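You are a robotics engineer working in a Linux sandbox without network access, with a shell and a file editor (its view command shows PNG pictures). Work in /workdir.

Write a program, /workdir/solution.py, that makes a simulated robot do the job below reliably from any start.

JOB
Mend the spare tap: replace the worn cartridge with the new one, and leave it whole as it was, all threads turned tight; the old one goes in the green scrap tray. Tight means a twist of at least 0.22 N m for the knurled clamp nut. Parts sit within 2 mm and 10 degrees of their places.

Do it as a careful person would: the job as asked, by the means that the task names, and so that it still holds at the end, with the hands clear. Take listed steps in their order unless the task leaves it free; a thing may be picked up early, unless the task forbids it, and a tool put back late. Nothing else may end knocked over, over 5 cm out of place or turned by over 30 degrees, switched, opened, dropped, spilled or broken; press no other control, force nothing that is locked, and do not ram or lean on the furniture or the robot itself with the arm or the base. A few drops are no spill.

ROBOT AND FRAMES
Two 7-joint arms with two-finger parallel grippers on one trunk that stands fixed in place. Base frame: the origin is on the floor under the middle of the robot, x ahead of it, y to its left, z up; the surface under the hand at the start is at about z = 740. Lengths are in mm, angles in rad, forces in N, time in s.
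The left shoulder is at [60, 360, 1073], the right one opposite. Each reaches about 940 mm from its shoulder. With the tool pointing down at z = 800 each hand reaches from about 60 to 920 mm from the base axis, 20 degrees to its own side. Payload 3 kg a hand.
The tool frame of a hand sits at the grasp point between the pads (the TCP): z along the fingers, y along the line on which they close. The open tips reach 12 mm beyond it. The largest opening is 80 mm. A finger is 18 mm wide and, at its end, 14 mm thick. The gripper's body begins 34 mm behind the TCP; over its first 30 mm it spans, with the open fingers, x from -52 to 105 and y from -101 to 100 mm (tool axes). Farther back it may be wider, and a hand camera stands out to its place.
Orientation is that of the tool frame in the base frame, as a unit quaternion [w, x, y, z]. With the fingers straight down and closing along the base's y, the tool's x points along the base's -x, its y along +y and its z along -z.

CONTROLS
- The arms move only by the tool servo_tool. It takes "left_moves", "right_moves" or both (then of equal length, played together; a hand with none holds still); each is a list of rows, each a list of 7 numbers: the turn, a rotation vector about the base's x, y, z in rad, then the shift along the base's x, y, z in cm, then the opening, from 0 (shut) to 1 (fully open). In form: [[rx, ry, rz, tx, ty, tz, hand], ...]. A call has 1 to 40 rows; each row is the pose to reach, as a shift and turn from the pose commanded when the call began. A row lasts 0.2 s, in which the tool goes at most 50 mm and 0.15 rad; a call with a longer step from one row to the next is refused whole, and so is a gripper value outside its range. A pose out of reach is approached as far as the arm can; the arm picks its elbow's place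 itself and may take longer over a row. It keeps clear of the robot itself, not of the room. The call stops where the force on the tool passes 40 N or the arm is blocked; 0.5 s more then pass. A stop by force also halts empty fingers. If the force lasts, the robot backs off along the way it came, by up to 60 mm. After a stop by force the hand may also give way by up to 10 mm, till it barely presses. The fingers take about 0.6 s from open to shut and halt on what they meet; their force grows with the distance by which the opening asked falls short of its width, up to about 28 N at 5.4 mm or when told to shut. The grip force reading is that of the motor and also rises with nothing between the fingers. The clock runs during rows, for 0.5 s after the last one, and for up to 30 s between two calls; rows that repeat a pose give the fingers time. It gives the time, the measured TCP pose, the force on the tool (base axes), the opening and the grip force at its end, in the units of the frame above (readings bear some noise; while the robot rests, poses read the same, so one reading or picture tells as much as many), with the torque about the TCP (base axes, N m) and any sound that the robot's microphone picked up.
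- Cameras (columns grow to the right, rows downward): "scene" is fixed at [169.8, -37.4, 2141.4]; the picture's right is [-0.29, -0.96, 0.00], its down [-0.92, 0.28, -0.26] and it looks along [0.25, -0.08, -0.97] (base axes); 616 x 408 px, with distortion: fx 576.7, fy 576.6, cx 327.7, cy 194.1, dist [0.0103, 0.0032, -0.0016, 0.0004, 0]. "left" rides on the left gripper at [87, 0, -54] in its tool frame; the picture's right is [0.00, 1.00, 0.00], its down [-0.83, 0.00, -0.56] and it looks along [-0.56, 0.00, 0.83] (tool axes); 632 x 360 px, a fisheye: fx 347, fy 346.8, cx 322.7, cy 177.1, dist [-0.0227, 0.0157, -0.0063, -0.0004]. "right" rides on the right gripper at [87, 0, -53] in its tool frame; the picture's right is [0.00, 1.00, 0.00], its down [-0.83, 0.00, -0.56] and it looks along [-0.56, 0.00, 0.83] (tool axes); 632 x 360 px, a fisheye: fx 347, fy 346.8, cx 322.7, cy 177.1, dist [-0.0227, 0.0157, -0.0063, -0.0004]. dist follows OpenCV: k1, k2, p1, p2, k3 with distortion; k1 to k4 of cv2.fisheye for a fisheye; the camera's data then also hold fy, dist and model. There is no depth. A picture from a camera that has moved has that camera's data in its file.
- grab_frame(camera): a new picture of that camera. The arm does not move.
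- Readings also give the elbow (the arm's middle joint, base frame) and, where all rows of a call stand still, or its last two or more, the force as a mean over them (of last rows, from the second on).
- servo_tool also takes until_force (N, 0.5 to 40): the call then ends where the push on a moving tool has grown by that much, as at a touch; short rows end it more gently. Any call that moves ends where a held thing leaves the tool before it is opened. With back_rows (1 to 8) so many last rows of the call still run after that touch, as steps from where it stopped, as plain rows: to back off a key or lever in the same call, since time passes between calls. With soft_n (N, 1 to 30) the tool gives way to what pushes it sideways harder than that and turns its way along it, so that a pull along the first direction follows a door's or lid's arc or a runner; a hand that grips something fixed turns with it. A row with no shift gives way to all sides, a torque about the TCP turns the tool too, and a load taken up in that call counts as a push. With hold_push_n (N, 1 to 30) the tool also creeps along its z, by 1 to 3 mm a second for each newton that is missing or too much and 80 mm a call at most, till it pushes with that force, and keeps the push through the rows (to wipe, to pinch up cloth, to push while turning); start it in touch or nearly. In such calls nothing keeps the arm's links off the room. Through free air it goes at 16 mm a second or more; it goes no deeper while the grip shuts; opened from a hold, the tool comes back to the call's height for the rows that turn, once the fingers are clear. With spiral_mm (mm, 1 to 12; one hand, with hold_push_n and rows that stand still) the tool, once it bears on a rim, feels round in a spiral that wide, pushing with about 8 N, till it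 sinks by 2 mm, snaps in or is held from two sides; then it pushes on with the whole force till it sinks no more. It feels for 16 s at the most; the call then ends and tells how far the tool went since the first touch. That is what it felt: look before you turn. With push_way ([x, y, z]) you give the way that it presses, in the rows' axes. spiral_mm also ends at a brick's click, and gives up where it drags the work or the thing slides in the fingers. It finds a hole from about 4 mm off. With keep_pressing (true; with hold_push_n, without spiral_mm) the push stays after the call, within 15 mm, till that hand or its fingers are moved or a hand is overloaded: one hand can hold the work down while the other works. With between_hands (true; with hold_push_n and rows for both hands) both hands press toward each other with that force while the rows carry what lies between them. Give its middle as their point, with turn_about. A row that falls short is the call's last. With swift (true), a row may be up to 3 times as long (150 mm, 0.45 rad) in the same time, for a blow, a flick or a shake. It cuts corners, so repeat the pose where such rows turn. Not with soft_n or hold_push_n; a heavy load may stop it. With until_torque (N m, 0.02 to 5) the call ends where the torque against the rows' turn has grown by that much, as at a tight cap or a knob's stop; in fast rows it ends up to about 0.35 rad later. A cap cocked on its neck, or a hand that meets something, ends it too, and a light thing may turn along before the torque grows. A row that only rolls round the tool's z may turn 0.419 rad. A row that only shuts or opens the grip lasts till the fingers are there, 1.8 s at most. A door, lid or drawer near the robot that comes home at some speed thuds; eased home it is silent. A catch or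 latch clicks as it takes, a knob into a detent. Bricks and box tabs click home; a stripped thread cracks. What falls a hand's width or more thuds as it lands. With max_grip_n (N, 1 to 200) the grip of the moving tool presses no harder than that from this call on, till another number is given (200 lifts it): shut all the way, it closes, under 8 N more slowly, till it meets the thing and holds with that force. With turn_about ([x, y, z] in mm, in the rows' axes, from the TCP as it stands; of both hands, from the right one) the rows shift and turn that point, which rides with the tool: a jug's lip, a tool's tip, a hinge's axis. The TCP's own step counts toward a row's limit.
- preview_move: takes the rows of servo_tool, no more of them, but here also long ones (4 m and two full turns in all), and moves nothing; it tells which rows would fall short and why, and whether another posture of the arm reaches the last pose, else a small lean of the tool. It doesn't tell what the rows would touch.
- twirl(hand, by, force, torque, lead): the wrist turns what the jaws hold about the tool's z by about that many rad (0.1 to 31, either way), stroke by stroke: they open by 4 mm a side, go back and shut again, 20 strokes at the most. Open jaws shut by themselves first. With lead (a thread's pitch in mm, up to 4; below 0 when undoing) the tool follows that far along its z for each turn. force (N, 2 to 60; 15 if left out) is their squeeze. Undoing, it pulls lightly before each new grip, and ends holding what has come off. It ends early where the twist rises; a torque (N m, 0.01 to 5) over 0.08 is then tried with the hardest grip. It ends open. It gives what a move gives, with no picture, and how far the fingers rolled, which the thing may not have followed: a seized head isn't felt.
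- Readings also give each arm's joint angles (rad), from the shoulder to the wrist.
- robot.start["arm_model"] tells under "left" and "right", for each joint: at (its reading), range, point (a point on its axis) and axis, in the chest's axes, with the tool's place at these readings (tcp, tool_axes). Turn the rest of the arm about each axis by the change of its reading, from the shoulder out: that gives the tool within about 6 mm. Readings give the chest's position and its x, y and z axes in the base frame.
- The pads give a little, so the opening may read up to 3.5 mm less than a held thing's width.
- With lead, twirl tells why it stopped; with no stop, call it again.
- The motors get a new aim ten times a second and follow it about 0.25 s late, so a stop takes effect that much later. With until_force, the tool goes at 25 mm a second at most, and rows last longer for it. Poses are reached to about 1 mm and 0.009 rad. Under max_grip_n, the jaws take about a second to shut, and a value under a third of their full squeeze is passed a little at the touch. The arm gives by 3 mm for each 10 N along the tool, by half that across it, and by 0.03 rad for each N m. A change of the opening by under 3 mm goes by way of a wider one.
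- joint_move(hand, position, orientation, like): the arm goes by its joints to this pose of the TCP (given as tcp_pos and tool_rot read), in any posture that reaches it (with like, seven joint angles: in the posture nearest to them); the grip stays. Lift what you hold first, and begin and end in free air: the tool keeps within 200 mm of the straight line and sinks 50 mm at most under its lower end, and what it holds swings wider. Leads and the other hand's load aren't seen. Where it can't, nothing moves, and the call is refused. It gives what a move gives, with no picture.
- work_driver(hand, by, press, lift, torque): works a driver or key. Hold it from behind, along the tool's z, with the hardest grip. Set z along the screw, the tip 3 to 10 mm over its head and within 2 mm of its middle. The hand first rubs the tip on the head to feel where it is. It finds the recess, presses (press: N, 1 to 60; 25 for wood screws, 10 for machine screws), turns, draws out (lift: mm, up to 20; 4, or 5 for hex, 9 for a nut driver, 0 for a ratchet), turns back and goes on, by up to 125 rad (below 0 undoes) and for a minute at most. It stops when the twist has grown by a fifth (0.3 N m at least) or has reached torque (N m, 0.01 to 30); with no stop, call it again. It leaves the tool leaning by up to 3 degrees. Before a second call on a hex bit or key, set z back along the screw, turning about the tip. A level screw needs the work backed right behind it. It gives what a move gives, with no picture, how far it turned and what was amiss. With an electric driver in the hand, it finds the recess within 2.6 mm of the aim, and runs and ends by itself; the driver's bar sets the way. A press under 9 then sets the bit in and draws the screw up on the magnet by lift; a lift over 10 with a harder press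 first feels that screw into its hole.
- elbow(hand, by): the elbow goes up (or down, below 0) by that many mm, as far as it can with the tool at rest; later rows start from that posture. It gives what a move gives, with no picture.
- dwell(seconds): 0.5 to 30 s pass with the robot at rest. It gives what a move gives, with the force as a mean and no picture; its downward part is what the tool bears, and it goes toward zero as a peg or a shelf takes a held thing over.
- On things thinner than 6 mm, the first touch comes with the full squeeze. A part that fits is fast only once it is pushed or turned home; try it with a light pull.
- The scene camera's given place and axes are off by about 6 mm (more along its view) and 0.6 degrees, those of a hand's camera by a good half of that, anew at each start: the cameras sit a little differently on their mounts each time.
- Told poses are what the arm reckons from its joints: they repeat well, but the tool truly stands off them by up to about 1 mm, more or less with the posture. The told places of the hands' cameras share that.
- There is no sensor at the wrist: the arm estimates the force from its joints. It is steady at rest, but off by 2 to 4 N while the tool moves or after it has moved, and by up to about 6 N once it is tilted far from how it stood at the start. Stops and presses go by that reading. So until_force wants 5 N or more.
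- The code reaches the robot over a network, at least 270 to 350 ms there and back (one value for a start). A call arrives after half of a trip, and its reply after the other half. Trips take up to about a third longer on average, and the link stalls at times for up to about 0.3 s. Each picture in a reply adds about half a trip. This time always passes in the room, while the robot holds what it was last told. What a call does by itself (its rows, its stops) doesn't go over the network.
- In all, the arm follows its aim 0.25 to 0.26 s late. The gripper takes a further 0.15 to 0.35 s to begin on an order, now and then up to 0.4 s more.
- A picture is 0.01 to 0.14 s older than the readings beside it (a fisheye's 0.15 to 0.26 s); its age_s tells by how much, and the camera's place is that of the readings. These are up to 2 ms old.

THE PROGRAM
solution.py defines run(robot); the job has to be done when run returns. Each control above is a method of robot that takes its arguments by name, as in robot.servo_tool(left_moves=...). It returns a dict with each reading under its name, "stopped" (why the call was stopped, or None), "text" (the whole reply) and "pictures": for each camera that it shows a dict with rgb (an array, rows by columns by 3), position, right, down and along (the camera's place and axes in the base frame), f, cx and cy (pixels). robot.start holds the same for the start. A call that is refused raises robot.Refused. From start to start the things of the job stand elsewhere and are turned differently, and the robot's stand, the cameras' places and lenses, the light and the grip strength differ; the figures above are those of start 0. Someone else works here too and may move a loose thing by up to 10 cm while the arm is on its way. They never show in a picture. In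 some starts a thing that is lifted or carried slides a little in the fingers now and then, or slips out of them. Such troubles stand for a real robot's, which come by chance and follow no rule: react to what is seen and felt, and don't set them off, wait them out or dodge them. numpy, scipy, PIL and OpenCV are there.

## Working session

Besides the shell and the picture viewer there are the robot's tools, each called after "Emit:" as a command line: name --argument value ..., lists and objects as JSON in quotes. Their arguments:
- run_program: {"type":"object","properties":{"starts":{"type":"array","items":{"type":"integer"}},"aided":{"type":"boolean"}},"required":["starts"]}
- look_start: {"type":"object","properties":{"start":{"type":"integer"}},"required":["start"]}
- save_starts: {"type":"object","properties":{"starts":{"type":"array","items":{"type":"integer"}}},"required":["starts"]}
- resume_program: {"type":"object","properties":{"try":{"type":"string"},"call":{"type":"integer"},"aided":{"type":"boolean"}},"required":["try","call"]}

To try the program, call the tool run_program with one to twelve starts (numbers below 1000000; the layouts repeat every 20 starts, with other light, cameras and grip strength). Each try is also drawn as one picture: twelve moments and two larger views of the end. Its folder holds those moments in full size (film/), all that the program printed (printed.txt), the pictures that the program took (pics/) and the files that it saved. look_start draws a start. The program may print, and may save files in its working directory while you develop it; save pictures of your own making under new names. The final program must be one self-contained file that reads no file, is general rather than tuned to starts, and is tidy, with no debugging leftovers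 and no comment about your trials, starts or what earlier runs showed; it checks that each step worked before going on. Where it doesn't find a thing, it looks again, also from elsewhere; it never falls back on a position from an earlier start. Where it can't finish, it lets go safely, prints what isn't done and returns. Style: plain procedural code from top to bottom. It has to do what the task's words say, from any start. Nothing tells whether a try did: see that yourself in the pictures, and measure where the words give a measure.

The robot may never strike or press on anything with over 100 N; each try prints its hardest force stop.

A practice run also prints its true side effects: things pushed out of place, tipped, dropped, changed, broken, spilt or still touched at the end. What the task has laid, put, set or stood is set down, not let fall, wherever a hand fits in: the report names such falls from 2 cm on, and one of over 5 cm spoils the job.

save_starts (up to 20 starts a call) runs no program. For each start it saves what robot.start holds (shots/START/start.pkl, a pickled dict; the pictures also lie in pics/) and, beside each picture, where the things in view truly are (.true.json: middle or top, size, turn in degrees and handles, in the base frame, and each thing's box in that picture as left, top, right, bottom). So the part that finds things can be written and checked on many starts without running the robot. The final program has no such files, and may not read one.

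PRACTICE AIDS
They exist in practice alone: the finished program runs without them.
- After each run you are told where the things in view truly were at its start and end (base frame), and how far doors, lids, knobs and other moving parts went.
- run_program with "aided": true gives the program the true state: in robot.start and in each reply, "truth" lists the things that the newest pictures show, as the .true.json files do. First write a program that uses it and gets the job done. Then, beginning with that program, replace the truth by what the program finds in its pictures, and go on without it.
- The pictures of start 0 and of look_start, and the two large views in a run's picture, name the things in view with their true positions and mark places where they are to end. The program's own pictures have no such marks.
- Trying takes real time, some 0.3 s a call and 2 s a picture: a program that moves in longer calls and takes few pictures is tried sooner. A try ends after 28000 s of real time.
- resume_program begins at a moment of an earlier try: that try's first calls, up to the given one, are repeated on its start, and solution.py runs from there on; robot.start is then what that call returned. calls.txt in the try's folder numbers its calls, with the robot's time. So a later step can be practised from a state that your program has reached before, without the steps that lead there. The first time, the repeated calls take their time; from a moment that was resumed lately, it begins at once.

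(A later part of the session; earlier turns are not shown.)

```bash
cd /workdir; cat src/70_job.py
```

```text
# ---------------------------------------------------------------- looking

SURE = 0.33
STEM_TOP = TABLE + 167.6
OVER_ALL = 990.0
PITCH = 1.5
THREAD = 3 * PITCH
CAMERA = np.array([87.0, 0.0, -53.0])


def view_of(spot, yaw, length):
    """The hand pose from which the camera looks at a spot from that far."""
    hand = hand_pose((0, 0, 0), yaw)
    return shifted(hand, spot - apply(hand, CAMERA + length * np.array([-0.56, 0, 0.83])))


def near_tap(point, reach):
    return "body" in state["at"] and np.linalg.norm(point[:2] - state["at"]["body"][:2, 3]) < reach


def best_of(finds):
    return max(finds, key=lambda find: find[0])


def survey_bench(name):
    """Find the tap, calibrate the camera on it, and chart the bench with the tray and the new cartridge."""
    state.update(mount=np.eye(4), at={})
    shots, score = [], 0.0
    for place in ((450, -270, 1120), (480, 0, 1120), (400, -200, 1150), (520, -250, 1100)):
        if score < 0.3:
            move(hand_pose(place, 0, -15))
            shots.append(take_shot())
        if score < 0.3 and len(shots) > 1:
            learn_wood(shots)
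            score, tap = best_of(search(name, [shot], colour_seeds(name, [shot], [100], 3), "standing") for shot in shots)
    if score < 0.3:
        raise Trouble("the tap was not found")
    count = len(shots)
    for yaw, height in ((-50, 260), (20, 215), (100, 250), (165, 215)):
        move(hand_pose(tap[:3, 3] + height * UP, yaw))
        shots.append(take_shot())
    for used in (count, count + 1, count + 4):
        tap = fit(tap_shapes(), tap, shots[:used], [], STANDING, (10, 8, 6, 4, 3, 2, 1.5, 1),
                  mount_freedom=(4, 4, 6, 0.006, 0.006, 0.006))
    if min(quality(name, tap, [shot]) for shot in shots[count:]) < SURE:
        raise Setback("it was not made out from all sides")
    state["at"][name] = tap
    state["turning_place"] = tap[:2, 3] + (-50, 60)
    for other, height in (("tray", 4), ("new", 28)):
        score, T = search(other, shots[:count], colour_seeds(other, shots[:count], [height], 4), "standing")
        if score > 0.3:
            state["at"][other] = T
    map_bench(shots)
    locate("tray")
    locate("new")
    return True


def is_seated(name, T):
    """Whether a part at T sits on its seat, or the nut on its thread."""
    off = inverse(state["at"]["body"] @ SEAT[name]) @ T
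    return (np.hypot(*off[:2, 3]) < 2.5 and -2.5 < off[2, 3] < 2 + THREAD * (name == "nut") and tilt_of(off) < 6
            and (name != "lever" or abs(yaw_of(off)) < 10))


def close_shots(spot, lengths):
    """Two pictures of a spot from different sides."""
    obstacles, shots, yaws = scene(state["held"]), [], []
    views = [dict(cost=posture_cost(hand) + length / 15, hand=hand) for yaw in range(-60, 166, 15)
             for length in lengths for hand in [view_of(spot, yaw, length)]
             if load_points(hand)[:, 2].min(initial=np.inf) > TABLE + 90]
    around = spot + lattice([-12, 12], [-12, 12], [0, 12])

    def more_cost(view):
        covered = hidden(obstacles, around, apply(view["hand"], CAMERA)).mean()
        return 3 * crowding(way_down(view["hand"]), state["width"], obstacles) + 40 * covered

    for _ in range(2):
        view = cheapest([view for view in views if all(abs(hand_yaw(view["hand"]) - yaw) > 70 for yaw in yaws)], more_cost)
        if view:
            travel(view["hand"], 0 if shots else OVER_ALL)
            yaws.append(hand_yaw(view["hand"]))
            shots.append(take_shot())
    return shots


def examine(name, spot):
    """Look at a spot from close by, and keep the thing's pose if it is there."""
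    large = name in ("body", "tray")
    shots = close_shots(spot, (330, 380) if large else (200, 240, 290, 350))
    if not shots:
        return False
    height = 100 if name == "body" else 12
    seeds = [seed for seed in colour_seeds(name, shots, [height], 4) if np.linalg.norm((seed - spot)[:2]) < 130]
    score, T = search(name, shots, [spot] + seeds, "standing" if large else "resting")
    if score < 0.55 and not large:
        seeds = [spot, spot + 30 * UP] if spot[2] > TABLE + 90 else [seed + 15 * UP for seed in [spot] + seeds[:1]]
        leaning_score, leaning = search(name, shots, seeds, "leaning")
        if leaning_score > score + 0.04:
            score, T = leaning_score, leaning
    if score < SURE + 0.05:
        return False
    if name == "ring" and T[2, 2] < 0:
        T = T @ pose((0, 0, 9), about("x", 180))
    if not large and is_seated(name, T):
        state["stack"].append(name)
    else:
        state["at"][name] = T
    return True


def locate(name):
    """See to it that a thing's place is known: look where it was last, then from one view after another."""
    if name in state["at"] or name in state["stack"] or name == state["held"]:
        return
    if not state["held"]:
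        state["opening"] = 1.0
    if name in state["last_seen"]:
        spot = state["last_seen"][name]
        if name in SEAT and near_tap(spot, 45) and spot[2] > TABLE + 90:
            spot = apply(state["at"]["body"] @ SEAT[name], SPOTS[name][1].mean(0))
        elif name != "body":
            spot = np.array([*spot[:2], floor_at(spot) + 12])
        if examine(name, spot):
            return
    shots, tried = [], []
    for x, y, yaw in ((-20, -110, 0), (-20, 140, 0), (60, -40, 160), (50, -130, 90), (50, 60, -70), (-60, 0, 20)):
        travel(hand_pose((*state["turning_place"] + (x, y), 1100), yaw, -15))
        shots = shots[-2:] + [take_shot()]
        seeds = colour_seeds(name, shots, [100] if name == "body" else [12, 45], 5)
        finds = [search(name, shots, [seed], "standing" if name in ("body", "tray") else "resting") for seed in seeds]
        for score, T in sorted(finds, key=lambda find: -find[0])[:2]:
            spot = apply(T, SPOTS[name][1].mean(0)) if score > 0.22 else None
            if spot is not None and all(np.linalg.norm(spot - other) > 25 for other in tried):
                tried.append(spot)
                if examine(name, spot):
                    return
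    raise Trouble(f"the {name} was not found")


def confirm(name, shot):
    """Correct a thing's place by a picture from close by, and tell whether it is about where it was."""
    before = state["at"][name]
    fits = [fit(shapes_of(name), before @ pose(turn=about("z", yaw)), [shot], scene(name), STANDING)
            for yaw in ((0, 30, -30) if name in ("old", "new") else (0,))]
    score, T = best_of((quality(name, T, [shot]), T) for T in fits)
    if score < SURE:
        forget(name)
        locate(name)
        return False
    if name != "body" or apart(before, T) > 1.5:
        state["at"][name] = T
    return apart(before, T) < 6


def check_grasp(shot):
    """See how the held part sits in the fingers, and tell whether that is about as was thought."""
    name, hand, before = state["held"], state["hand"], pose_of(state["held"])
    span = np.arange(-10, 10.1, 1.0)
    finds = [(quality(name, before, [shot]) + 0.05, before)]
    for sideways in ([0], span):
        shifts = lattice(sideways, [0], span) @ hand[:3, :3].T
        freedom = (5 if len(sideways) > 1 else 1e-3, 1e-3, 5, 1e-5, 0.2, 0.2 if name == "lever" else 1e-5)
        for pitch in (0, 12, -12, 25, -25):
            T = hand @ pose(turn=about("y", pitch)) @ state["grasp"]
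            T = shifted(T, shifts[rough_match(SHAPES[name], T, shifts, [shot], []).argmax()])
            T = fit(SHAPES[name], T, [shot], [], freedom, (3, 2, 1.5, 1), hand[:3, :3])
            finds.append((quality(name, T, [shot]) - 0.004 * apart(before, T) - 0.1 * (len(sideways) > 1), T))
    score, T = best_of(finds)
    if score < SURE - 0.05 or apart(before, T) < 2:
        return True
    state["grasp"] = inverse(hand) @ T
    return apart(before, T) < 4


def check_groove(shot):
    """Dark stripes on the new cartridge mark the ends of its groove: see whether one faces the camera."""
    T = pose_of("new")
    camera = apply(inverse(T), camera_of(shot)[:3, 3])
    facing = 90 * round(np.degrees(np.arctan2(camera[1], camera[0])) / 90)
    angles = np.radians(facing + np.arange(-36, 37, 1.5))
    spots = np.array([[(17.2 * np.cos(angle), 17.2 * np.sin(angle), z) for angle in angles] for z in range(17, 31, 2)])
    tints = sample(shot["tints"], project(shot, apply(T, spots))).mean(0)
    blue = tints[:, 0] + tints[:, 2]
    striped = np.median(blue) - blue[14:-14].min() > 0.3
    if striped == (facing % 180 == 0):
        state["grasp"] = state["grasp"] @ pose(turn=about("z", 90))


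# ---------------------------------------------------------------- handling parts

STROKE = (-55.0, 145.0)
ENTRY = {"old": 120.0, "new": 120.0, "ring": 137.0, "nut": 120.0, "dome": 136.0, "lever": 167.6}


def touch(target, step=10.0, force=7.0):
    """Go to a hand pose, but stop at a touch; tell by how much the hand stayed short of it."""
    move(target, step, until_force=force)
    return np.linalg.norm(target[:3, 3] - state["hand"][:3, 3])


def let_go(spare=SPARE_OPENING):
    """Open the fingers and draw them back."""
    state["held"] = None
    set_fingers(state["width"] + spare)
    move(backed(state["hand"], 50), 15.0)


def lift_clear():
    """Lift the held part gently until it is free of the tap or the bench; tell whether it came."""
    lowest = load_points(state["hand"])[:, 2].min()
    on_tap = near_tap(pose_of(state["held"])[:3, 3], 45)
    top = TABLE + 135 if state["held"] in ("old", "new") else STEM_TOP
    return touch(raised(state["hand"], max(top + 15 - lowest, 15) if on_tap else 35), 5.0, 12.0) < 5


def pick(name):
    """Take a part, off the tap or from wherever it lies."""
    locate(name)
    for _ in range(5):
        seated, before = name in state["stack"], pose_of(name)
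        plan = plan_grasp(name, before, 0) or not seated and plan_grasp(name, before, 3)
        if not plan:
            raise Trouble("there is no room to grip it")
        opening = min(80.0, plan["width"] + SPARE_OPENING)
        state["opening"] = opening / 80
        travel(backed(plan["hand"], 45))
        if confirm("body" if seated else name, take_shot()):
            break
    else:
        raise Setback("it does not stay in one place")
    T = pose_of(name)
    hand = T @ inverse(before) @ plan["hand"]
    if seated and name == "nut":
        roll_to(STROKE[0])
        hand = hand_pose(hand[:3, 3], STROKE[0])
    blocked = touch(hand) > 4
    if not blocked:
        set_fingers(0)
    if blocked or not -4.5 < state["width"] - plan["width"] < 2:
        set_fingers(opening)
        move(backed(hand, 45), 15.0)
        forget("body" if seated else name)
        raise Setback("the fingers did not get hold of it")
    grasp = inverse(hand) @ T
    grasp[[0, 2], 3] += (inverse(state["hand"]) @ hand)[[0, 2], 3]
    if seated and name == "nut":
        unscrew(opening)
    forget(name)
    state.update(held=name, grasp=grasp, fitting=plan["rank"] == 0)
    if not lift_clear():
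        forget(name)
        let_go()
        raise Setback("it sticks")
    shot = take_shot()
    check_grasp(shot)
    if name == "new" and state["fitting"]:
        check_groove(shot)


def unscrew(opening):
    """Turn the gripped nut stroke by stroke until a light pull lifts it off its thread."""
    rise = PITCH * (STROKE[1] - STROKE[0]) / 360
    bottom = state["hand"][:3, 3]
    for stroke in range(1, 15):
        roll_to(STROKE[1], rise)
        top = bottom + min(stroke * rise, THREAD) * UP
        if stroke * rise > THREAD and touch(hand_pose(top + 7 * UP, STROKE[1]), 2.0) < 1.5:
            return
        set_fingers(opening)
        roll_to(STROKE[0])
        move(hand_pose(top, STROKE[0]))
        set_fingers(0)
    let_go()
    raise Trouble("it does not come off its thread")


def set_down(name, spots):
    """Set the held part down on one of the spots."""
    plan = plan_rest(name, spots)
    if not plan:
        raise Trouble("there is no room to set it down")
    travel(raised(plan["hand"], 35))
    shot = take_shot()
    if not check_grasp(shot):
        raise Setback("it slid in the fingers")
    if floor_at(plan["settled"][:3, 3]) > TABLE and not confirm("tray", shot):
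        raise Setback("the tray was moved")
    if touch(raised(plan["hand"], 8), force=6.0) < 2:
        touch(raised(plan["hand"], 0 if plan["fall"] else -6), 2.0, 5.0)
    if state["hand"][2, 3] - plan["hand"][2, 3] > 18:
        move(raised(state["hand"], 60), 15.0)
        raise Setback("something is in the way")
    state["at"][name] = plan["settled"]
    let_go(SPARE_OPENING if hand_lean(state["hand"]) < 10 else 8)
    confirm(name, take_shot())


def plan_seat(name):
    """The hand pose at which the held part is home, or the nut on top of its thread."""
    seats = [dict(cost=posture_cost(hand), hand=hand) for hand in seat_hands(name, state["grasp"])]
    if not seats:
        raise Setback("it is askew in the fingers")
    seat = cheapest(seats, lambda option: min(crowding([option["hand"]], 80, []), RANK))
    return raised(seat["hand"], THREAD * (name == "nut"))


def put_on(name):
    """Slide the held part onto its seat, let go, and see that it sits there."""
    bottom = SEAT[name][2, 3] + THREAD * (name == "nut")
    top = 135 if name == "new" else STEM_TOP - TABLE
    travel(raised(plan_seat(name), top + 15 - bottom))
    shot = take_shot()
    if not check_grasp(shot):
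        raise Setback("it slid in the fingers")
    if not confirm("body", shot):
        raise Setback("the tap was moved")
    seat = plan_seat(name)
    travel(raised(seat, top + 10 - bottom))
    if touch(raised(seat, ENTRY[name] + 4 - bottom), force=6.0) < 2:
        touch(raised(seat, -5), 2.0, 6.0)
    short, before = state["hand"][2, 3] - seat[2, 3], np.inf
    while 1.5 < short < before - 1:
        servo([row()] * 5, hold_push_n=8, spiral_mm=4, push_way=[0, 0, -1])
        short, before = state["hand"][2, 3] - seat[2, 3], short
    if short > 2.5:
        state["fitting"] = False
        lift_clear()
        raise Setback(f"it stays {short:.0f} mm short of its seat")
    state["stack"].append(name)
    let_go()
    check_seat(name, THREAD * (name == "nut"))


def check_seat(name, proud):
    """See that the part on top of the tap sits there, at most so far above its seat."""
    shot, seat = take_shot(), pose_of(name)
    forget(name)
    T = fit(SHAPES[name], raised(seat, proud), [shot], scene(), (1e-3, 1e-3, 5, 1e-5, 1e-5, 1e-5))
    if quality(name, T, [shot]) < SURE or not -2.5 < T[2, 3] - seat[2, 3] < proud + 1.8:
        raise Setback("it does not sit right")
    state["stack"].append(name)


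def screw_stroke(place, degrees):
    """Grip the nut and turn it on. The pads slip at about 0.35 N m, which spares the thread."""
    roll_to(STROKE[1])
    if touch(hand_pose(place, STROKE[1])) > 3:
        raise Setback("the fingers do not get round it")
    set_fingers(0, force=28)
    roll_to(STROKE[1] - degrees, -PITCH * degrees / 360 - 0.8)
    set_fingers(GRIPS["nut"][0][2] + SPARE_OPENING)


def tighten():
    """Run the nut down its thread and turn it tight; tell whether the twist rose as it should."""
    _, along, width, back = GRIPS["nut"][0]
    place, degrees = apply(pose_of("nut"), (0, 0, along + back)), STROKE[1] - STROKE[0]
    state["opening"] = (width + SPARE_OPENING) / 80
    travel(hand_pose(place + 50 * UP, STROKE[1]))
    for stroke in range(5):
        screw_stroke(place + (THREAD - stroke * PITCH * degrees / 360) * UP, degrees)
    roll_to(STROKE[1])
    stopped = ""
    for _ in range(4):
        stopped = stopped or take_in(state["robot"].twirl(hand="right", by=3.0, force=28, torque=0.28, lead=PITCH))
    screw_stroke(place, 60)
    move(raised(state["hand"], 50), 15.0)
    check_seat("nut", 0.0)
    return "twist" in stopped


# ---------------------------------------------------------------- the job

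def stands_on_bench(name):
    T = state["at"][name]
    return tilt_of(T) < 8 and T[2, 3] < TABLE + 8


def lies_in_tray(name):
    middle = apply(inverse(state["at"]["tray"]) @ state["at"][name], SPOTS[name][1].mean(0))
    return np.abs(middle[:2]).max() < 48 and middle[2] < 38


def take_off(name):
    locate("body")
    locate(name)
    if name in state["at"] and stands_on_bench(name):
        return True
    if state["held"] != name:
        pick(name)
    set_down(name, free_spots(name))
    return False


def scrap(name):
    for needed in ("body", name, "tray"):
        locate(needed)
    if name in state["at"] and lies_in_tray(name):
        return True
    if state["held"] != name:
        pick(name)
    set_down(name, [(0.0, state["at"]["tray"][:3, 3] + 4 * UP)] if state["fitting"] else free_spots(name))
    return False


def put_back(name):
    locate("body")
    locate(name)
    if name in state["stack"]:
        return name != "nut" or tighten()
    if state["held"] != name:
        pick(name)
    if state["fitting"] and seat_hands(name, state["grasp"]):
        put_on(name)
    else:
        set_down(name, free_spots(name))
    return False


def check_tray(name):
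    """Look once more whether the worn cartridge is in the tray."""
    if name in state["at"] and "tray" in state["at"]:
        shots = close_shots(apply(state["at"][name], SPOTS[name][1].mean(0)), (200, 240, 290))
        if all(quality(name, state["at"][name], [shot]) < SURE - 0.05 for shot in shots):
            forget("tray")
            forget(name)
    return scrap(name)


def persist(step, name):
    """Work at a step until it tells that it is done."""
    for _ in range(14):
        try:
            if step(name):
                return
        except Setback as setback:
            print(f"{name}: {setback}")
    raise Trouble("it did not work in many tries")


def empty_hand(name):
    if state["held"]:
        locate("body")
        set_down(name, free_spots(name))
    return True


def withdraw():
    """Set down what is still held, and lift the open hand clear."""
    try:
        persist(empty_hand, state["held"])
    except Trouble:
        print(f"There is no place for the {state['held']}; it is lowered where it is.")
        state["held"] = None
        touch(raised(state["hand"], TABLE + 12 - state["hand"][2, 3]), force=6.0)
    set_fingers(min(80.0, state["width"] + SPARE_OPENING))
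    move(raised(state["hand"], max(0.0, 1080 - state["hand"][2, 3])))


STEPS = [(survey_bench, "body", "find the tap, the tray and the new cartridge"),
         (take_off, "lever", "take off the lever"),
         (take_off, "dome", "take off the dome"),
         (take_off, "nut", "unscrew the clamp nut"),
         (take_off, "ring", "take off the thrust ring"),
         (scrap, "old", "put the worn cartridge in the tray"),
         (put_back, "new", "put in the new cartridge"),
         (put_back, "ring", "put back the thrust ring"),
         (put_back, "nut", "screw the clamp nut tight"),
         (put_back, "dome", "put back the dome"),
         (put_back, "lever", "put back the lever"),
         (check_tray, "old", "see that the worn cartridge is still in the tray")]


def run(robot):
    state.update(robot=robot, mount=np.eye(4), at={}, last_seen={}, held=None, opening=1.0,
                 stack=["old", "ring", "nut", "dome", "lever"])
    take_in(robot.start)
    park_left_arm()
    for number, (step, name, words) in enumerate(STEPS):
        try:
            persist(step, name)
        except (Trouble, robot.Refused) as trouble:
            print(f"Could not {words}: {trouble}.")
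            print("Not done:", "; ".join(words for _, _, words in STEPS[number:]))
            break
    else:
        print("The tap is mended.")
    withdraw()
```

```bash
cd /workdir; cat dev/hook.py dev/t.py dev/build.sh dev/brief.sh dev/c3.py; sed -n 1,200p dev/lib0.py | grep -n -A28 "def fk\|def posture\|def tuck"
```

```text
# ================= dev hooks
import pickle,time,traceback
LOG=[]
def log(*a): LOG.append(' '.join(str(x) for x in a))
np.set_printoptions(precision=1,suppress=True,linewidth=200)
NAMES=dict(lever='spare tap lever',dome='brass dome',nut='knurled clamp nut',ring='thrust ring',old='worn cartridge',new='new cartridge',tray='green scrap tray',body='spare tap body',leaflet='tap leaflet')
KN={};N=[];TAG=[''];CALLS=[0]
HALF=dict(old=39,new=39,ring=4.5,nut=13,dome=21.5,lever=12,tray=14,leaflet=0)
def true_pose(k,t):
    c=np.array(t['centre'],float)
    if k=='body':
        R=about('z',t['yaw']+90); return pose([*(c-R@[0,-38,0])[:2],740],R)
    if k=='lever':
        R=about('z',t['yaw']+90)@about('y',-t['tilt']); return pose(c-R@[-33.5,0,12],R)
    R=about('z',t['yaw'])@about('y',t['tilt']); return pose(c-R@[0,0,HALF[k]],R)
def upd(r):
    for t in r.get('truth',[]):
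        for k,n in NAMES.items():
            if t['name']==n and 'centre' in t: KN[k]=t
def TP(k): return true_pose(k,KN[k])
def st(k): t=KN.get(k); return 'TRUE %s(c=%s yaw %d tilt %d)'%(k,t['centre'],t['yaw'],t['tilt']) if t else ''
def cen(k,T): return apply(T,{'body':(0,-38,68),'lever':(-33.5,0,12)}.get(k,(0,0,HALF.get(k,0))))
def desc(T): return '%s yaw %.1f tilt %.1f'%(T[:3,3],yaw_of(T),tilt_of(T))
def cdesc(k,T): return 'c=%s yaw %.1f tilt %.1f'%(cen(k,T),yaw_of(T),tilt_of(T)) if T is not None else 'None'
_take_in=take_in
def take_in(r):
    upd(r); state['reply']=r; s=r.get('stopped')
    try: return _take_in(r)
    finally:
        H=state['hand']
        log('     t=%.0f %s y%.0f t%.0f F%s Tz%.2f w%.1f q7=%.2f el=%d %s'%(r['clock'],H[:3,3],hand_yaw(H),180-tilt_of(H),r['right_force'],r['right_torque'][2],r['right_grip_width'],r['right_joint angles'][6],r['right_elbow'][1],'STOP '+s.replace('the force on the tool changed by as much as was asked','TOUCH').replace(' (right hand)','').split('; the comm')[0][:110] if s else ''),r.get('sound') or '')
def take_shot():
    r=state['robot'].grab_frame(camera='right'); upd(r); L=state['reply']
    N.append(dict(tag=TAG[0],held=state.get('held'),truth=dict(KN),tcp=L['right_tcp_pos'],rot=L['right_tool_rot'],width=L['right_grip_width'],pic=r['pictures']['right'],
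      state=pickle.loads(pickle.dumps({k:v for k,v in state.items() if k not in('robot','reply','to_clutter','to_edge','to_tall')}))))
    if 'to_tall' in state: MAPS.update({k:state[k] for k in('to_clutter','to_edge','to_tall')})
    log('     shot',len(N)-1)
    return make_shot(r['pictures']['right'],state['hand'],state['width'])
MAPS={};DEPTH=[0]
QS=[]
_quality=quality
def quality(name,T,shots):
    q=_quality(name,T,shots); QS.append((q,name,T)); return q
def traced(fn):
    def f(*a,**k):
        name=next((x for x in a if isinstance(x,str)),state.get('held') or '')
        if fn.__name__ in('pick','set_down','put_on','tighten','unscrew','locate_far'): TAG[0]=fn.__name__+' '+name; log('#',TAG[0])
        n=len(QS); t=time.process_time()
        DEPTH[0]+=fn.__name__=='plan_rest'
        try: r=fn(*a,**k); DEPTH[0]-=fn.__name__=='plan_rest'
        except (Setback,Trouble) as e: log('  !!',fn.__name__,name,e); raise
        dt=time.process_time()-t
        if fn.__name__ in('confirm','check_grasp','check_seat','examine','search') and QS[n:]:
            mine=[x for x in QS[n:] if x[1]==name][:3 if fn.__name__=='confirm' else None]
            q,_,T=max(mine,key=lambda x:x[0])
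            log('  ',fn.__name__,name,a[-1] if fn.__name__=='search' else r,'q=%.2f'%q,cdesc(name,T),'| grasp '+desc(inverse(state['hand'])@T)+' was '+desc(state['grasp']) if fn.__name__=='check_grasp' else '',st(name),'%.1fs'%dt if dt>1 else '')
        if fn.__name__ in('plan_grasp','plan_rest') and (fn.__name__=='plan_rest' or not DEPTH[0]):
            log('  ',fn.__name__,name,r and 'cost %.1f hand %s y%.0f lean %.0f fall %.1f'%(r['cost'],r['hand'][:3,3],hand_yaw(r['hand']),hand_lean(r['hand']),r.get('fall',0)),'%.1fs'%dt)
        return r
    return f
for _n in ('pick','set_down','put_on','tighten','unscrew','confirm','check_grasp','check_seat','examine','search','plan_grasp','plan_rest','locate','check_groove'): globals()[_n]=traced(globals()[_n])
def dump(): pickle.dump(N,open('data.pkl','wb')); pickle.dump(MAPS,open('maps.pkl','wb')); open('log.txt','w').write('\n'.join(LOG)+'\n')
_run=run
def run(robot):
    try: _run(robot)
    except Exception: log(traceback.format_exc()); print(traceback.format_exc()[-400:])
    finally: dump()
import pickle,glob,time,sys,json
import numpy as np
np.set_printoptions(precision=2,suppress=True,linewidth=180)
for f in sorted(glob.glob('/workdir/src/*.py')): exec(compile(open(f).read(),f,'exec'))
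state['mount']=np.eye(4)
def q2R(q): return Rotation.from_quat([q[1],q[2],q[3],q[0]]).as_matrix()
def loadN(run):
    N=pickle.load(open(glob.glob('/workdir/runs/'+run+'/data.pkl')[0],'rb'))
    for n in N:
        n['shot']=make_shot(n['pic'],pose(n['tcp'],q2R(n['rot'])),n['width']); n['shot']['rgb']=n['pic']['rgb']
    return N
def draw(shot,shapes,others=[],z=3,size=(210,240),centre=None,sp=4):
    P,px,nn=seen_lines(shapes,shot,others,sp)
    rgb=shot['rgb']
    im=cv2.resize(rgb[:,:,::-1],None,fx=z,fy=z,interpolation=cv2.INTER_CUBIC)
    for p in px: cv2.circle(im,tuple(np.round(((p+.5)*z-.5)*8).astype(int)),8,(255,255,0),-1,cv2.LINE_AA,3)
    c=(project(shot,np.array(centre,float)) if centre is not None else (px.min(0)+px.max(0))/2 if len(px) else np.array([316,180]))
    x0=int(np.clip(c[0]-size[0]/2,0,632-size[0])); y0=int(np.clip(c[1]-size[1]/2,0,360-size[1]))
    return im[int(y0*z):int(y0*z)+int(size[1]*z),int(x0*z):int(x0*z)+int(size[0]*z)][::-1,::-1].copy()
def sheet(ims,cols,out='/workdir/dev/a.png'):
    ims=list(ims)
    while len(ims)%cols: ims.append(ims[0]*0)
    cv2.imwrite(out,np.vstack([np.hstack(ims[i:i+cols]) for i in range(0,len(ims),cols)]))
def stack(names): 
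    out=list(SHAPES['body'])
    for k in names: out+=placed(SHAPES[k],SEAT[k])
    return out
def desc(T): return '%s yaw %.1f tilt %.1f'%(T[:3,3],yaw_of(T),tilt_of(T))
def mdesc(): M=state['mount']; return 'mount %s %s'%(M[:3,3],np.degrees(Rotation.from_matrix(M[:3,:3]).as_rotvec()))
HALF=dict(old=39,new=39,ring=4.5,nut=13,dome=21.5,lever=12,tray=14,leaflet=0)
def true_pose(k,t):
    c=np.array(t['centre'],float)
    if k=='body':
        R=about('z',t['yaw']+90); return pose([*(c-R@[0,-38,0])[:2],740],R)
    if k=='lever':
        R=about('z',t['yaw']+90)@about('y',-t['tilt']); return pose(c-R@[-33.5,0,12],R)
    R=about('z',t['yaw'])@about('y',t['tilt']); return pose(c-R@[0,0,HALF[k]],R)
def world(n): return {k:true_pose(k,t) for k,t in n['truth'].items() if k!='leaflet'}
def restore(run,i,N=None):
    N=N or loadN(run); state.update(pickle.load(open('/workdir/runs/'+run+'/maps.pkl','rb'))); state.update(pickle.loads(pickle.dumps(N[i]['state']))); return N
def mapim():
    im=np.dstack([(state['to_tall']<0)*255,(state['to_edge']>0)*120,(state['to_clutter']<0)*255]).astype(np.uint8)
    for p in skin_of(scene()): im[tuple(np.round((p[:2]-MAP_CORNER)/4).astype(int))]=255
    return cv2.resize(im[::-1,::-1],None,fx=2,fy=2,interpolation=cv2.INTER_NEAREST)
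#!/bin/bash
cd /workdir; cat src/*.py "$@" > solution.py; python3 -m py_compile solution.py && wc -l solution.py
#!/bin/bash
# brief.sh RUN : the notable lines of a log
grep -v "shot " /workdir/runs/$1/log.txt | awk '/^     t=/ { if ($0 ~ /STOP/ && $0 !~ /TOUCH/ || $0 ~ /thud|crack|click/) print; next } /confirm.* True|check_grasp.* True|check_seat|plan_/ { if (match($0,/q=0\.[0-3]/)) print; next } {print}' | grep -v "^#" | cut -c1-${2:-190}
def begin(robot):
    state.update(robot=robot,mount=np.eye(4),at={},last_seen={},held=None,stack=[],opening=min(1.0,robot.start['right_grip_width']/80)); take_in(robot.start)
def run(robot):
    begin(robot)
    try:
        take_shot(); c=np.array(KN['nut']['centre'],float); c[2]=877
        set_fingers(64)
        if state['hand'][2,3]>890: move(hand_pose([*c[:2],930],145))
        move(hand_pose(c,145),10); out=['start %d'%KN['nut']['yaw']]
        for n in (6,6,10,14,18,22,26,200,200):
            state['opening']=0; servo([row()]*2,max_grip_n=n); ts=[]
            for k in range(6):
                servo([row((0,0,-np.radians(3.75*(i+1)))) for i in range(4)]); ts.append(state['reply']['right_torque'][2])
            gf=state['reply']['right_grasp_force']
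            set_fingers(64); take_shot(); y=KN['nut']['yaw']; ts2=[]
            for k in range(4):
                servo([row((0,0,-np.radians(3.75*(i+1)))) for i in range(4)]); ts2.append(state['reply']['right_torque'][2])
            out.append('N%d(%.0f): yaw %d T %.2f free %.2f'%(n,gf,y,np.mean(ts[2:]),np.mean(ts2)))
            roll_to(145); move(hand_pose(c,145))
        print(' | '.join(out))
    finally: dump()
62:def fk(q):
63-    m = S['robot'].start['arm_model']['right']; r = S['robot'].start
64-    R = np.eye(3); t = np.zeros(3); el = None
65-    for i in range(7):
66-        a = np.array(m['axis'][i]); p = np.array(m['point'][i])
67-        if i == 3: el = R @ p + t
68-        Q = Rot.from_rotvec(a / np.linalg.norm(a) * (q[i] - m['at'][i])).as_matrix()
69-        t = R @ (p - Q @ p) + t; R = R @ Q
70-    C = np.array(r['chest axes']).T; c = np.array(r['chest position'])
71-    return C @ (R @ m['tcp'] + t) + c, C @ R @ np.array(m['tool_axes']).T, C @ el + c
72:def posture(p, R, ey):
73-    q0 = np.array(S['last']['right_joint angles'])
74-    def res(q):
75-        a, B, e = fk(q)
76-        return np.r_[a - p, 300 * Rot.from_matrix(B @ R.T).as_rotvec(), 0.3 * (e[1] - ey), 0.3 * (q - q0)]
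77-    return least_squares(res, q0).x
78:def tuck(ey=-290, tol=30):
79-    s = S['right']
80-    if abs(S['last']['right_elbow'][1] - ey) < tol: return
81-    q = posture(s['p'], s['R'], ey)
82-    print('tuck from', S['last']['right_elbow'], S['last']['right_joint angles'], 'to', np.round(q, 2))
83-    r = S['robot'].joint_move(hand='right', position=[float(a) for a in s['p']], orientation=R2quat(s['R']), like=[float(a) for a in q])
84-    S['last'] = r; show('tuck', r); print('   ', r['right_joint angles'])
```

```bash
cd /workdir; ls runs/019_start1 runs/019_start1/film; grep -n "blocked" runs/019_start1/log.txt | head; sed -n 1,140p runs/019_start1/log.txt | cut -c1-200
```

```text
runs/019_start1:
calls.txt
data.pkl
film
film.png
log.txt
maps.pkl
pics
printed.txt
solution.py

runs/019_start1/film:
00_0s.png
01_22s.png
02_54s.png
03_72s.png
04_91s.png
05_118s.png
06_141s.png
07_176s.png
08_214s.png
09_261s.png
10_336s.png
11_374s.png
132:     t=208 [ 590.1 -368.3  893.3] y10 t0 F[-1.8, -0.4, 0.2] Tz-0.02 w33.1 q7=0.05 el=-429 STOP stopped in row 3: the arm was blocked 
136:     t=214 [ 591.7 -367.1  891.1] y10 t0 F[-2.4, 0.9, 0.9] Tz-0.14 w33.1 q7=0.07 el=-429 STOP stopped in row 2: the arm was blocked 
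140:     t=220 [ 591.8 -367.2  889.1] y10 t1 F[-0.7, 0.3, 0.6] Tz-0.12 w33.1 q7=0.07 el=-430 STOP stopped in row 2: the arm was blocked (forearm on something outside) 
144:     t=225 [ 593.9 -367.9  889.2] y10 t1 F[-2.1, 0.8, -0.2] Tz-0.13 w33.1 q7=0.07 el=-430 STOP stopped in row 2: the arm was blocked (forearm on something outside) 
148:     t=231 [ 594.2 -367.5  887.7] y11 t1 F[-2.7, -0.3, -0.2] Tz-0.11 w33.1 q7=0.08 el=-430 STOP stopped in row 2: the arm was blocked 
152:     t=237 [ 596.7 -368.1  887.8] y11 t2 F[-1.0, 0.7, 0.6] Tz-0.06 w33.1 q7=0.09 el=-429 STOP stopped in row 2: the arm was blocked (forearm on something outside) 
156:     t=243 [ 597.7 -367.7  886.2] y11 t2 F[-0.7, -0.1, -0.4] Tz-0.11 w33.1 q7=0.10 el=-430 STOP stopped in row 2: the arm was blocked (forearm on something outside) 
160:     t=249 [ 596.1 -366.4  885.8] y11 t2 F[-1.6, 0.0, 1.0] Tz-0.12 w33.1 q7=0.09 el=-429 STOP stopped in row 2: the arm was blocked 
164:     t=255 [ 596.9 -366.7  879.3] y11 t2 F[-1.4, 0.6, 0.7] Tz-0.14 w33.1 q7=0.07 el=-417 STOP stopped in row 2: the arm was blocked (forearm on something outside) 
169:     t=263 [ 589.9 -366.5  845.2] y10 t0 F[-1.3, 0.2, -0.7] Tz-0.03 w33.1 q7=0.09 el=-429 STOP stopped in row 3: the arm was blocked 
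     t=0 [ 405.1 -424.9 1133.7] y-0 t0 F[0.0, 0.0, 0.0] Tz0.00 w80.0 q7=-0.17 el=-340  
     t=3 [ 405.  -424.8 1133.7] y-0 t0 F[-2.6, -0.2, 0.0] Tz0.04 w80.0 q7=-0.17 el=-340  
     t=5 [ 449.1 -269.5 1119.8] y0 t15 F[-0.8, -1.8, 0.7] Tz-0.06 w80.0 q7=0.13 el=-341  
     shot 0
     t=8 [ 480.7   -0.2 1120.3] y0 t15 F[-1.0, 0.6, 1.0] Tz-0.07 w80.0 q7=0.66 el=-301  
     shot 1
   search body standing q=0.50 c=[ 506.9 -224.1  807.7] yaw -0.1 tilt 0.0  TRUE body(c=[510.0, -225.0, 808.0] yaw -90 tilt 0) 1.7s
   search body standing q=0.54 c=[ 508.  -222.7  807.7] yaw -0.0 tilt 0.0  TRUE body(c=[510.0, -225.0, 808.0] yaw -90 tilt 0) 1.8s
     t=15 [ 508.  -185.  1000.1] y-50 t0 F[0.0, -0.6, 0.9] Tz-0.16 w80.0 q7=1.22 el=-331  
     shot 2
     t=18 [ 507.8 -185.2  954.1] y20 t0 F[0.1, -0.7, 0.8] Tz0.01 w80.0 q7=0.01 el=-331  
     shot 3
     t=22 [ 508.6 -184.   990.3] y100 t0 F[-1.7, -0.4, 0.1] Tz-0.21 w80.0 q7=-1.39 el=-334  
     shot 4
     t=25 [ 508.1 -185.1  953.8] y165 t0 F[-1.1, 0.5, -0.2] Tz0.07 w80.0 q7=-2.51 el=-330  
     shot 5
   search tray standing q=0.46 c=[463.9 -23.  754. ] yaw 0.6 tilt 0.0  TRUE tray(c=[465.0, -22.0, 754.0] yaw -90 tilt 0) 
   search new standing q=0.61 c=[ 402.6 -197.   779. ] yaw 7.2 tilt 0.0  TRUE new(c=[402.0, -197.0, 779.0] yaw 8 tilt 0) 
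# pick lever
   plan_grasp lever cost 2.7 hand [ 509.5 -187.1  903.7] y-0 lean 3 fall 0.0 0.1s
     t=35 [ 507.1 -187.4  954.4] y-0 t3 F[-2.0, 1.3, 0.1] Tz-0.18 w40.0 q7=0.38 el=-332  
     t=36 [ 507.  -187.2  948.2] y-0 t3 F[-1.4, 0.2, 1.7] Tz-0.11 w40.0 q7=0.39 el=-330  
     shot 6
   confirm body True q=0.48 c=[ 510.1 -225.4  807.7] yaw -0.1 tilt 0.0  TRUE body(c=[510.0, -225.0, 808.0] yaw -90 tilt 0) 
     t=40 [ 509.5 -186.5  904.1] y-0 t3 F[-1.9, 1.0, 0.1] Tz-0.03 w40.0 q7=0.44 el=-328  
     t=41 [ 509.5 -186.7  904.2] y0 t3 F[-2.3, -0.6, 1.1] Tz-0.01 w25.4 q7=0.43 el=-328  
     t=44 [ 509.3 -186.4  940.1] y0 t3 F[-1.5, -0.2, -0.4] Tz-0.04 w25.4 q7=0.39 el=-330  
     shot 7
   check_grasp lever True q=0.62 c=[ 475.5 -186.5  937. ] yaw 0.1 tilt 3.1 | grasp [ 0.4 -0.  13.3] yaw 0.4 tilt 180.0 was [ 0.  -0.  13.9] yaw -179.7 tilt 180.0 TRUE lever(c=[476.0, -186.0, 938.0] ya
# set_down lever
   plan_rest lever cost 21.4 hand [ 559.  -412.2  753.9] y-10 lean 0 fall 0.0 0.8s
     t=49 [ 559.1 -413.2  940.3] y-11 t0 F[-1.6, 0.3, -1.7] Tz-0.18 w25.4 q7=0.07 el=-370  
     t=51 [ 559.3 -411.5  788.9] y-10 t0 F[-2.1, -0.3, -0.1] Tz-0.05 w25.4 q7=0.10 el=-388  
     shot 8
   check_grasp lever True q=0.57 c=[ 526.3 -405.4  787.2] yaw -10.4 tilt 0.3 | grasp [ 0.   0.  13.6] yaw -0.2 tilt 179.7 was [ 0.  -0.  13.9] yaw -179.7 tilt 180.0 TRUE lever(c=[526.0, -405.0, 788.0]
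     t=54 [ 558.7 -411.9  761.3] y-10 t0 F[-1.3, 0.7, 0.2] Tz0.04 w25.4 q7=0.11 el=-390  
     t=56 [ 559.4 -412.5  752.9] y-10 t0 F[-1.7, 0.0, 0.2] Tz0.07 w25.4 q7=0.11 el=-390 STOP stopped in row 7: TOUCH 
     t=58 [ 559.4 -412.5  752.9] y-10 t0 F[-1.6, -0.2, 1.0] Tz0.08 w39.4 q7=0.11 el=-390  
     t=60 [ 558.8 -412.3  802.7] y-10 t0 F[-0.3, 0.6, -0.2] Tz0.03 w39.4 q7=0.10 el=-386  
     shot 9
   confirm lever True q=0.68 c=[ 526.1 -406.7  752. ] yaw -10.0 tilt 0.0  TRUE lever(c=[526.0, -406.0, 752.0] yaw -100 tilt 0) 
# pick dome
   plan_grasp dome cost 0.3 hand [ 510.2 -187.1  876.2] y30 lean 0 fall 0.0 0.5s
     t=63 [ 558.9 -411.8  942.2] y-10 t0 F[-1.4, 1.7, 1.9] Tz-0.09 w71.4 q7=0.07 el=-370  
     t=65 [ 510.  -187.3  940.3] y30 t0 F[-1.6, 0.3, -0.3] Tz-0.06 w71.4 q7=-0.15 el=-330  
     t=67 [ 510.6 -187.5  921.5] y30 t0 F[-1.8, 0.5, 2.2] Tz0.09 w71.4 q7=-0.14 el=-329  
     shot 10
   confirm body True q=0.53 c=[ 509.8 -225.2  807.7] yaw -0.0 tilt 0.0  TRUE body(c=[510.0, -225.0, 808.0] yaw -90 tilt 0) 
     t=70 [ 509.9 -186.8  876.1] y30 t0 F[-1.3, 1.1, 1.4] Tz0.06 w71.4 q7=-0.10 el=-326  
     t=72 [ 510.  -187.1  876.2] y30 t0 F[-1.7, 0.5, -0.3] Tz0.07 w57.5 q7=-0.09 el=-325  
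     t=76 [ 510.1 -187.2  952.5] y30 t0 F[-1.0, 0.3, -0.6] Tz-0.11 w57.5 q7=-0.15 el=-331  
     shot 11
   check_grasp dome True q=0.44 c=[ 509.7 -187.4  945.1] yaw -0.2 tilt 1.4 | grasp [-0.2  0.  28.9] yaw -30.0 tilt 178.4 was [-0.2  0.  29.5] yaw -104.9 tilt 180.0 TRUE dome(c=[510.0, -187.0, 945.0] y
# set_down dome
   plan_rest dome cost 24.2 hand [570.1  12.8 769.5] y30 lean 0 fall 0.0 0.6s
     t=80 [570.3  13.5 951.9] y30 t0 F[-0.6, 0.6, -0.7] Tz0.11 w57.5 q7=0.22 el=-274  
     t=82 [570.1  12.2 804.6] y30 t0 F[-1.4, -0.4, -0.7] Tz-0.11 w57.5 q7=0.29 el=-247  
     shot 12
   check_grasp dome True q=0.60 c=[569.1  11.6 797.8] yaw 0.1 tilt 1.4 | grasp [ 0.8  0.  28.3] yaw -30.0 tilt 178.9 was [ 0.8  0.  28.3] yaw -30.0 tilt 178.9 TRUE dome(c=[570.0, 12.0, 797.0] yaw -90 
     t=86 [570.   13.  778.1] y30 t0 F[0.4, 0.4, 0.2] Tz-0.19 w57.5 q7=0.29 el=-241  
     t=88 [570.3  13.2 769.1] y30 t0 F[-1.1, -1.2, 1.9] Tz-0.18 w57.5 q7=0.30 el=-238 STOP stopped in row 7: TOUCH 
     t=90 [570.3  13.2 769.1] y30 t0 F[-1.5, -0.2, 1.0] Tz-0.14 w71.5 q7=0.30 el=-238  
     t=91 [569.9  12.7 819.1] y30 t0 F[-1.3, 0.1, -0.9] Tz-0.30 w71.5 q7=0.28 el=-250  
     shot 13
   confirm dome True q=0.60 c=[569.6  12.9 761.5] yaw 0.0 tilt 0.0  TRUE dome(c=[570.0, 13.0, 761.0] yaw -90 tilt 0) 
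# pick nut
   plan_grasp nut cost 0.3 hand [ 510.2 -187.1  876.7] y30 lean 0 fall 0.0 0.5s
     t=94 [569.4  12.8 922.2] y30 t0 F[-2.2, 0.9, -0.2] Tz-0.08 w63.4 q7=0.23 el=-269  
     t=96 [ 510.2 -187.3  921.8] y30 t0 F[0.0, -0.4, -0.2] Tz0.22 w63.4 q7=-0.14 el=-329  
     shot 14
   confirm body True q=0.54 c=[ 509.9 -225.2  807.7] yaw -0.2 tilt 0.0  TRUE body(c=[510.0, -225.0, 808.0] yaw -90 tilt 0) 
     t=99 [ 510.1 -187.2  921.6] y-55 t0 F[-1.1, -0.4, 0.6] Tz0.07 w63.4 q7=1.33 el=-329  
     t=102 [ 510.4 -186.7  876.1] y-55 t0 F[-1.1, 0.6, 0.4] Tz-0.01 w63.4 q7=1.37 el=-324  
     t=104 [ 510.  -186.9  876.4] y-55 t0 F[-2.6, -0.8, 0.6] Tz-0.08 w50.1 q7=1.37 el=-324  
# unscrew 
     t=107 [ 510.2 -187.1  877.2] y145 t1 F[-6.7, -2.2, 4.8] Tz-0.25 w50.1 q7=-2.01 el=-349  
     t=109 [ 510.3 -187.1  877.2] y145 t1 F[-1.6, 0.7, 0.2] Tz-0.23 w63.1 q7=-2.01 el=-348  
     t=112 [ 510.6 -186.8  877.1] y-56 t1 F[-1.3, -1.1, 0.8] Tz0.02 w63.1 q7=1.39 el=-323  
     t=113 [ 510.5 -186.8  877.1] y-55 t0 F[-0.8, -0.7, 1.6] Tz0.04 w63.1 q7=1.37 el=-324  
     t=115 [ 510.1 -187.   877. ] y-55 t0 F[0.0, 0.8, 1.5] Tz0.05 w50.1 q7=1.37 el=-324  
     t=118 [ 510.3 -187.2  878. ] y145 t0 F[-0.1, 1.3, 1.4] Tz-0.03 w50.1 q7=-2.02 el=-347  
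     t=119 [ 510.3 -187.1  878. ] y145 t0 F[-1.0, 0.2, 0.6] Tz-0.05 w63.1 q7=-2.02 el=-347  
     t=122 [ 510.4 -187.1  878. ] y-55 t0 F[-2.0, 1.0, 1.5] Tz0.01 w63.1 q7=1.37 el=-324  
     t=124 [ 510.2 -187.   878.1] y-55 t0 F[-1.9, 0.2, -1.0] Tz0.01 w63.1 q7=1.37 el=-324  
     t=126 [ 509.9 -186.8  878.1] y-55 t0 F[0.9, 0.2, 0.2] Tz0.14 w49.7 q7=1.37 el=-324  
     t=129 [ 509.9 -187.   879. ] y145 t0 F[-2.5, -0.1, 0.2] Tz0.09 w49.4 q7=-2.04 el=-346  
     t=130 [ 509.9 -187.   879. ] y145 t0 F[-1.9, 0.5, -0.3] Tz0.05 w63.4 q7=-2.04 el=-346  
     t=133 [ 509.4 -186.7  878.9] y-55 t0 F[-1.3, -0.9, -0.1] Tz-0.11 w63.4 q7=1.38 el=-323  
     t=134 [ 510.4 -186.7  878.9] y-55 t0 F[-2.1, 0.8, 0.8] Tz-0.11 w63.4 q7=1.36 el=-324  
     t=136 [ 510.  -187.   878.9] y-55 t1 F[-1.1, 1.2, -0.4] Tz-0.08 w49.4 q7=1.36 el=-324  
     t=139 [ 510.1 -187.   879.7] y145 t1 F[-1.4, 0.0, 0.8] Tz-0.06 w49.4 q7=-2.03 el=-346  
     t=141 [ 510.1 -187.   879.6] y145 t1 F[-1.1, 1.2, 0.2] Tz-0.05 w63.4 q7=-2.03 el=-346  
     t=144 [ 510.  -187.4  879.7] y-55 t0 F[-1.2, 1.4, 0.5] Tz-0.02 w63.4 q7=1.37 el=-324  
     t=145 [ 510.  -186.7  879.5] y-55 t0 F[-2.7, 0.1, 1.0] Tz-0.01 w63.4 q7=1.36 el=-324  
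     t=147 [ 509.9 -186.6  879.5] y-55 t0 F[-4.2, -0.8, 1.8] Tz-0.03 w49.8 q7=1.36 el=-324  
     t=150 [ 510.5 -187.3  880.4] y145 t0 F[-2.3, -5.0, 1.3] Tz-0.22 w49.8 q7=-2.03 el=-347  
     t=152 [ 510.5 -187.2  880.4] y146 t0 F[-2.1, -1.4, 1.0] Tz-0.24 w63.8 q7=-2.03 el=-347  
     t=155 [ 510.1 -186.3  880.5] y-56 t0 F[-2.8, -0.4, 0.5] Tz0.17 w63.8 q7=1.39 el=-323  
     t=156 [ 510.3 -187.3  880.8] y-55 t0 F[-1.5, 1.1, 1.1] Tz0.14 w63.8 q7=1.36 el=-325  
     t=158 [ 510.3 -187.4  880.8] y-55 t0 F[-1.5, 0.9, 1.1] Tz0.14 w49.8 q7=1.36 el=-325  
     t=161 [ 510.1 -187.1  881.2] y145 t0 F[-1.9, 1.7, 1.4] Tz0.05 w49.8 q7=-2.03 el=-345  
     t=163 [ 509.9 -187.   888.3] y145 t0 F[-1.9, 0.0, -1.7] Tz-0.19 w49.8 q7=-2.04 el=-344  
     t=167 [ 510.  -187.   949.3] y145 t0 F[-2.2, 1.4, 0.6] Tz-0.10 w49.8 q7=-2.17 el=-329  
     shot 15
   check_grasp nut True q=0.43 c=[ 509.7 -186.9  934.9] yaw -160.0 tilt 0.2 | grasp [-0.3  0.  27.4] yaw 54.9 tilt 180.0 was [-0.3 -0.  26.7] yaw -9.3 tilt 180.0 TRUE nut(c=[510.0, -187.0, 936.0] yaw 
# set_down nut
   plan_rest nut cost 37.8 hand [ 430.  -347.2  766.4] y30 lean 0 fall 0.0 2.7s
     t=174 [ 429.9 -346.8  949. ] y30 t0 F[-1.9, 0.1, 0.0] Tz-0.05 w49.8 q7=-0.74 el=-286  
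     t=176 [ 430.5 -347.8  801.4] y30 t0 F[-1.8, -0.1, -1.0] Tz-0.14 w49.8 q7=-0.14 el=-403  
     shot 16
   check_grasp nut True q=0.64 c=[ 429.6 -348.2  787.9] yaw 84.6 tilt 0.7 | grasp [ 0.8  0.  26.5] yaw 54.9 tilt 179.4 was [-0.3 -0.  26.7] yaw -9.3 tilt 180.0 TRUE nut(c=[430.0, -348.0, 788.0] yaw -8
     t=180 [ 429.4 -346.9  774.8] y30 t0 F[-1.0, 0.4, 0.3] Tz-0.07 w49.8 q7=0.04 el=-413  
     t=182 [ 430.  -346.8  766.3] y30 t0 F[-1.8, 0.0, 1.4] Tz-0.12 w49.7 q7=0.08 el=-414 STOP stopped in row 6: TOUCH 
     t=183 [ 430.1 -346.8  766.3] y30 t0 F[-1.3, -0.1, 0.0] Tz-0.10 w63.7 q7=0.07 el=-414  
     t=185 [ 429.9 -346.9  816.6] y30 t0 F[-1.4, -0.5, 0.5] Tz-0.14 w63.7 q7=-0.24 el=-393  
     shot 17
   confirm nut True q=0.72 c=[ 429.1 -347.5  752.7] yaw 84.9 tilt 0.0  TRUE nut(c=[430.0, -347.0, 753.0] yaw -87 tilt 0) 
# pick ring
   plan_grasp ring cost 0.3 hand [ 510.2 -187.1  876.7] y30 lean 0 fall 0.0 0.5s
     t=188 [ 430.  -347.3  921.1] y30 t0 F[-0.4, 0.6, -0.3] Tz-0.08 w47.7 q7=-0.76 el=-285  
     t=190 [ 510.5 -186.5  922.1] y30 t0 F[-0.7, -0.1, 1.1] Tz-0.08 w47.7 q7=-0.07 el=-348  
     shot 18
   confirm body True q=0.57 c=[ 509.7 -225.4  807.7] yaw -0.0 tilt 0.0  TRUE body(c=[510.0, -225.0, 808.0] yaw -90 tilt 0) 
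     t=193 [ 510.  -187.7  876.1] y30 t0 F[-1.2, -0.8, -0.3] Tz0.01 w47.7 q7=0.10 el=-373  
     t=195 [ 509.9 -187.5  876. ] y30 t0 F[-0.7, 0.5, -0.3] Tz-0.01 w33.3 q7=0.10 el=-373  
     t=199 [ 510.  -187.   935.7] y30 t0 F[-1.0, 0.1, 0.8] Tz-0.07 w33.3 q7=-0.13 el=-335  
     shot 19
   check_grasp ring True q=0.65 c=[ 509.6 -187.2  926.7] yaw -0.1 tilt 1.3 | grasp [ 0.5  0.  13.5] yaw -30.0 tilt 179.0 was [-0.5  0.  13.3] yaw -104.9 tilt 180.0 TRUE ring(c=[510.0, -187.0, 927.0] y
# set_down ring
   plan_rest ring cost 30.6 hand [ 589.7 -367.2  752.8] y10 lean 0 fall 0.0 4.9s
     t=207 [ 589.6 -368.   935.9] y10 t0 F[-1.8, 1.0, 0.2] Tz0.04 w33.1 q7=-0.03 el=-409  
     t=208 [ 590.1 -368.3  893.3] y10 t0 F[-1.8, -0.4, 0.2] Tz-0.02 w33.1 q7=0.05 el=-429 STOP stopped in row 3: the arm was blocked 
  !! set_down ring the arm was stopped on its way
# set_down ring
   plan_rest ring cost 30.6 hand [ 589.7 -367.2  752.8] y10 lean 0 fall 0.0 4.5s
     t=214 [ 591.7 -367.1  891.1] y10 t0 F[-2.4, 0.9, 0.9] Tz-0.14 w33.1 q7=0.07 el=-429 STOP stopped in row 2: the arm was blocked 
  !! set_down ring the arm was stopped on its way
# set_down ring
   plan_rest ring cost 30.6 hand [ 589.7 -367.2  752.8] y10 lean 0 fall 0.0 4.7s
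     t=220 [ 591.8 -367.2  889.1] y10 t1 F[-0.7, 0.3, 0.6] Tz-0.12 w33.1 q7=0.07 el=-430 STOP stopped in row 2: the arm was blocked (forearm on something outside) 
```

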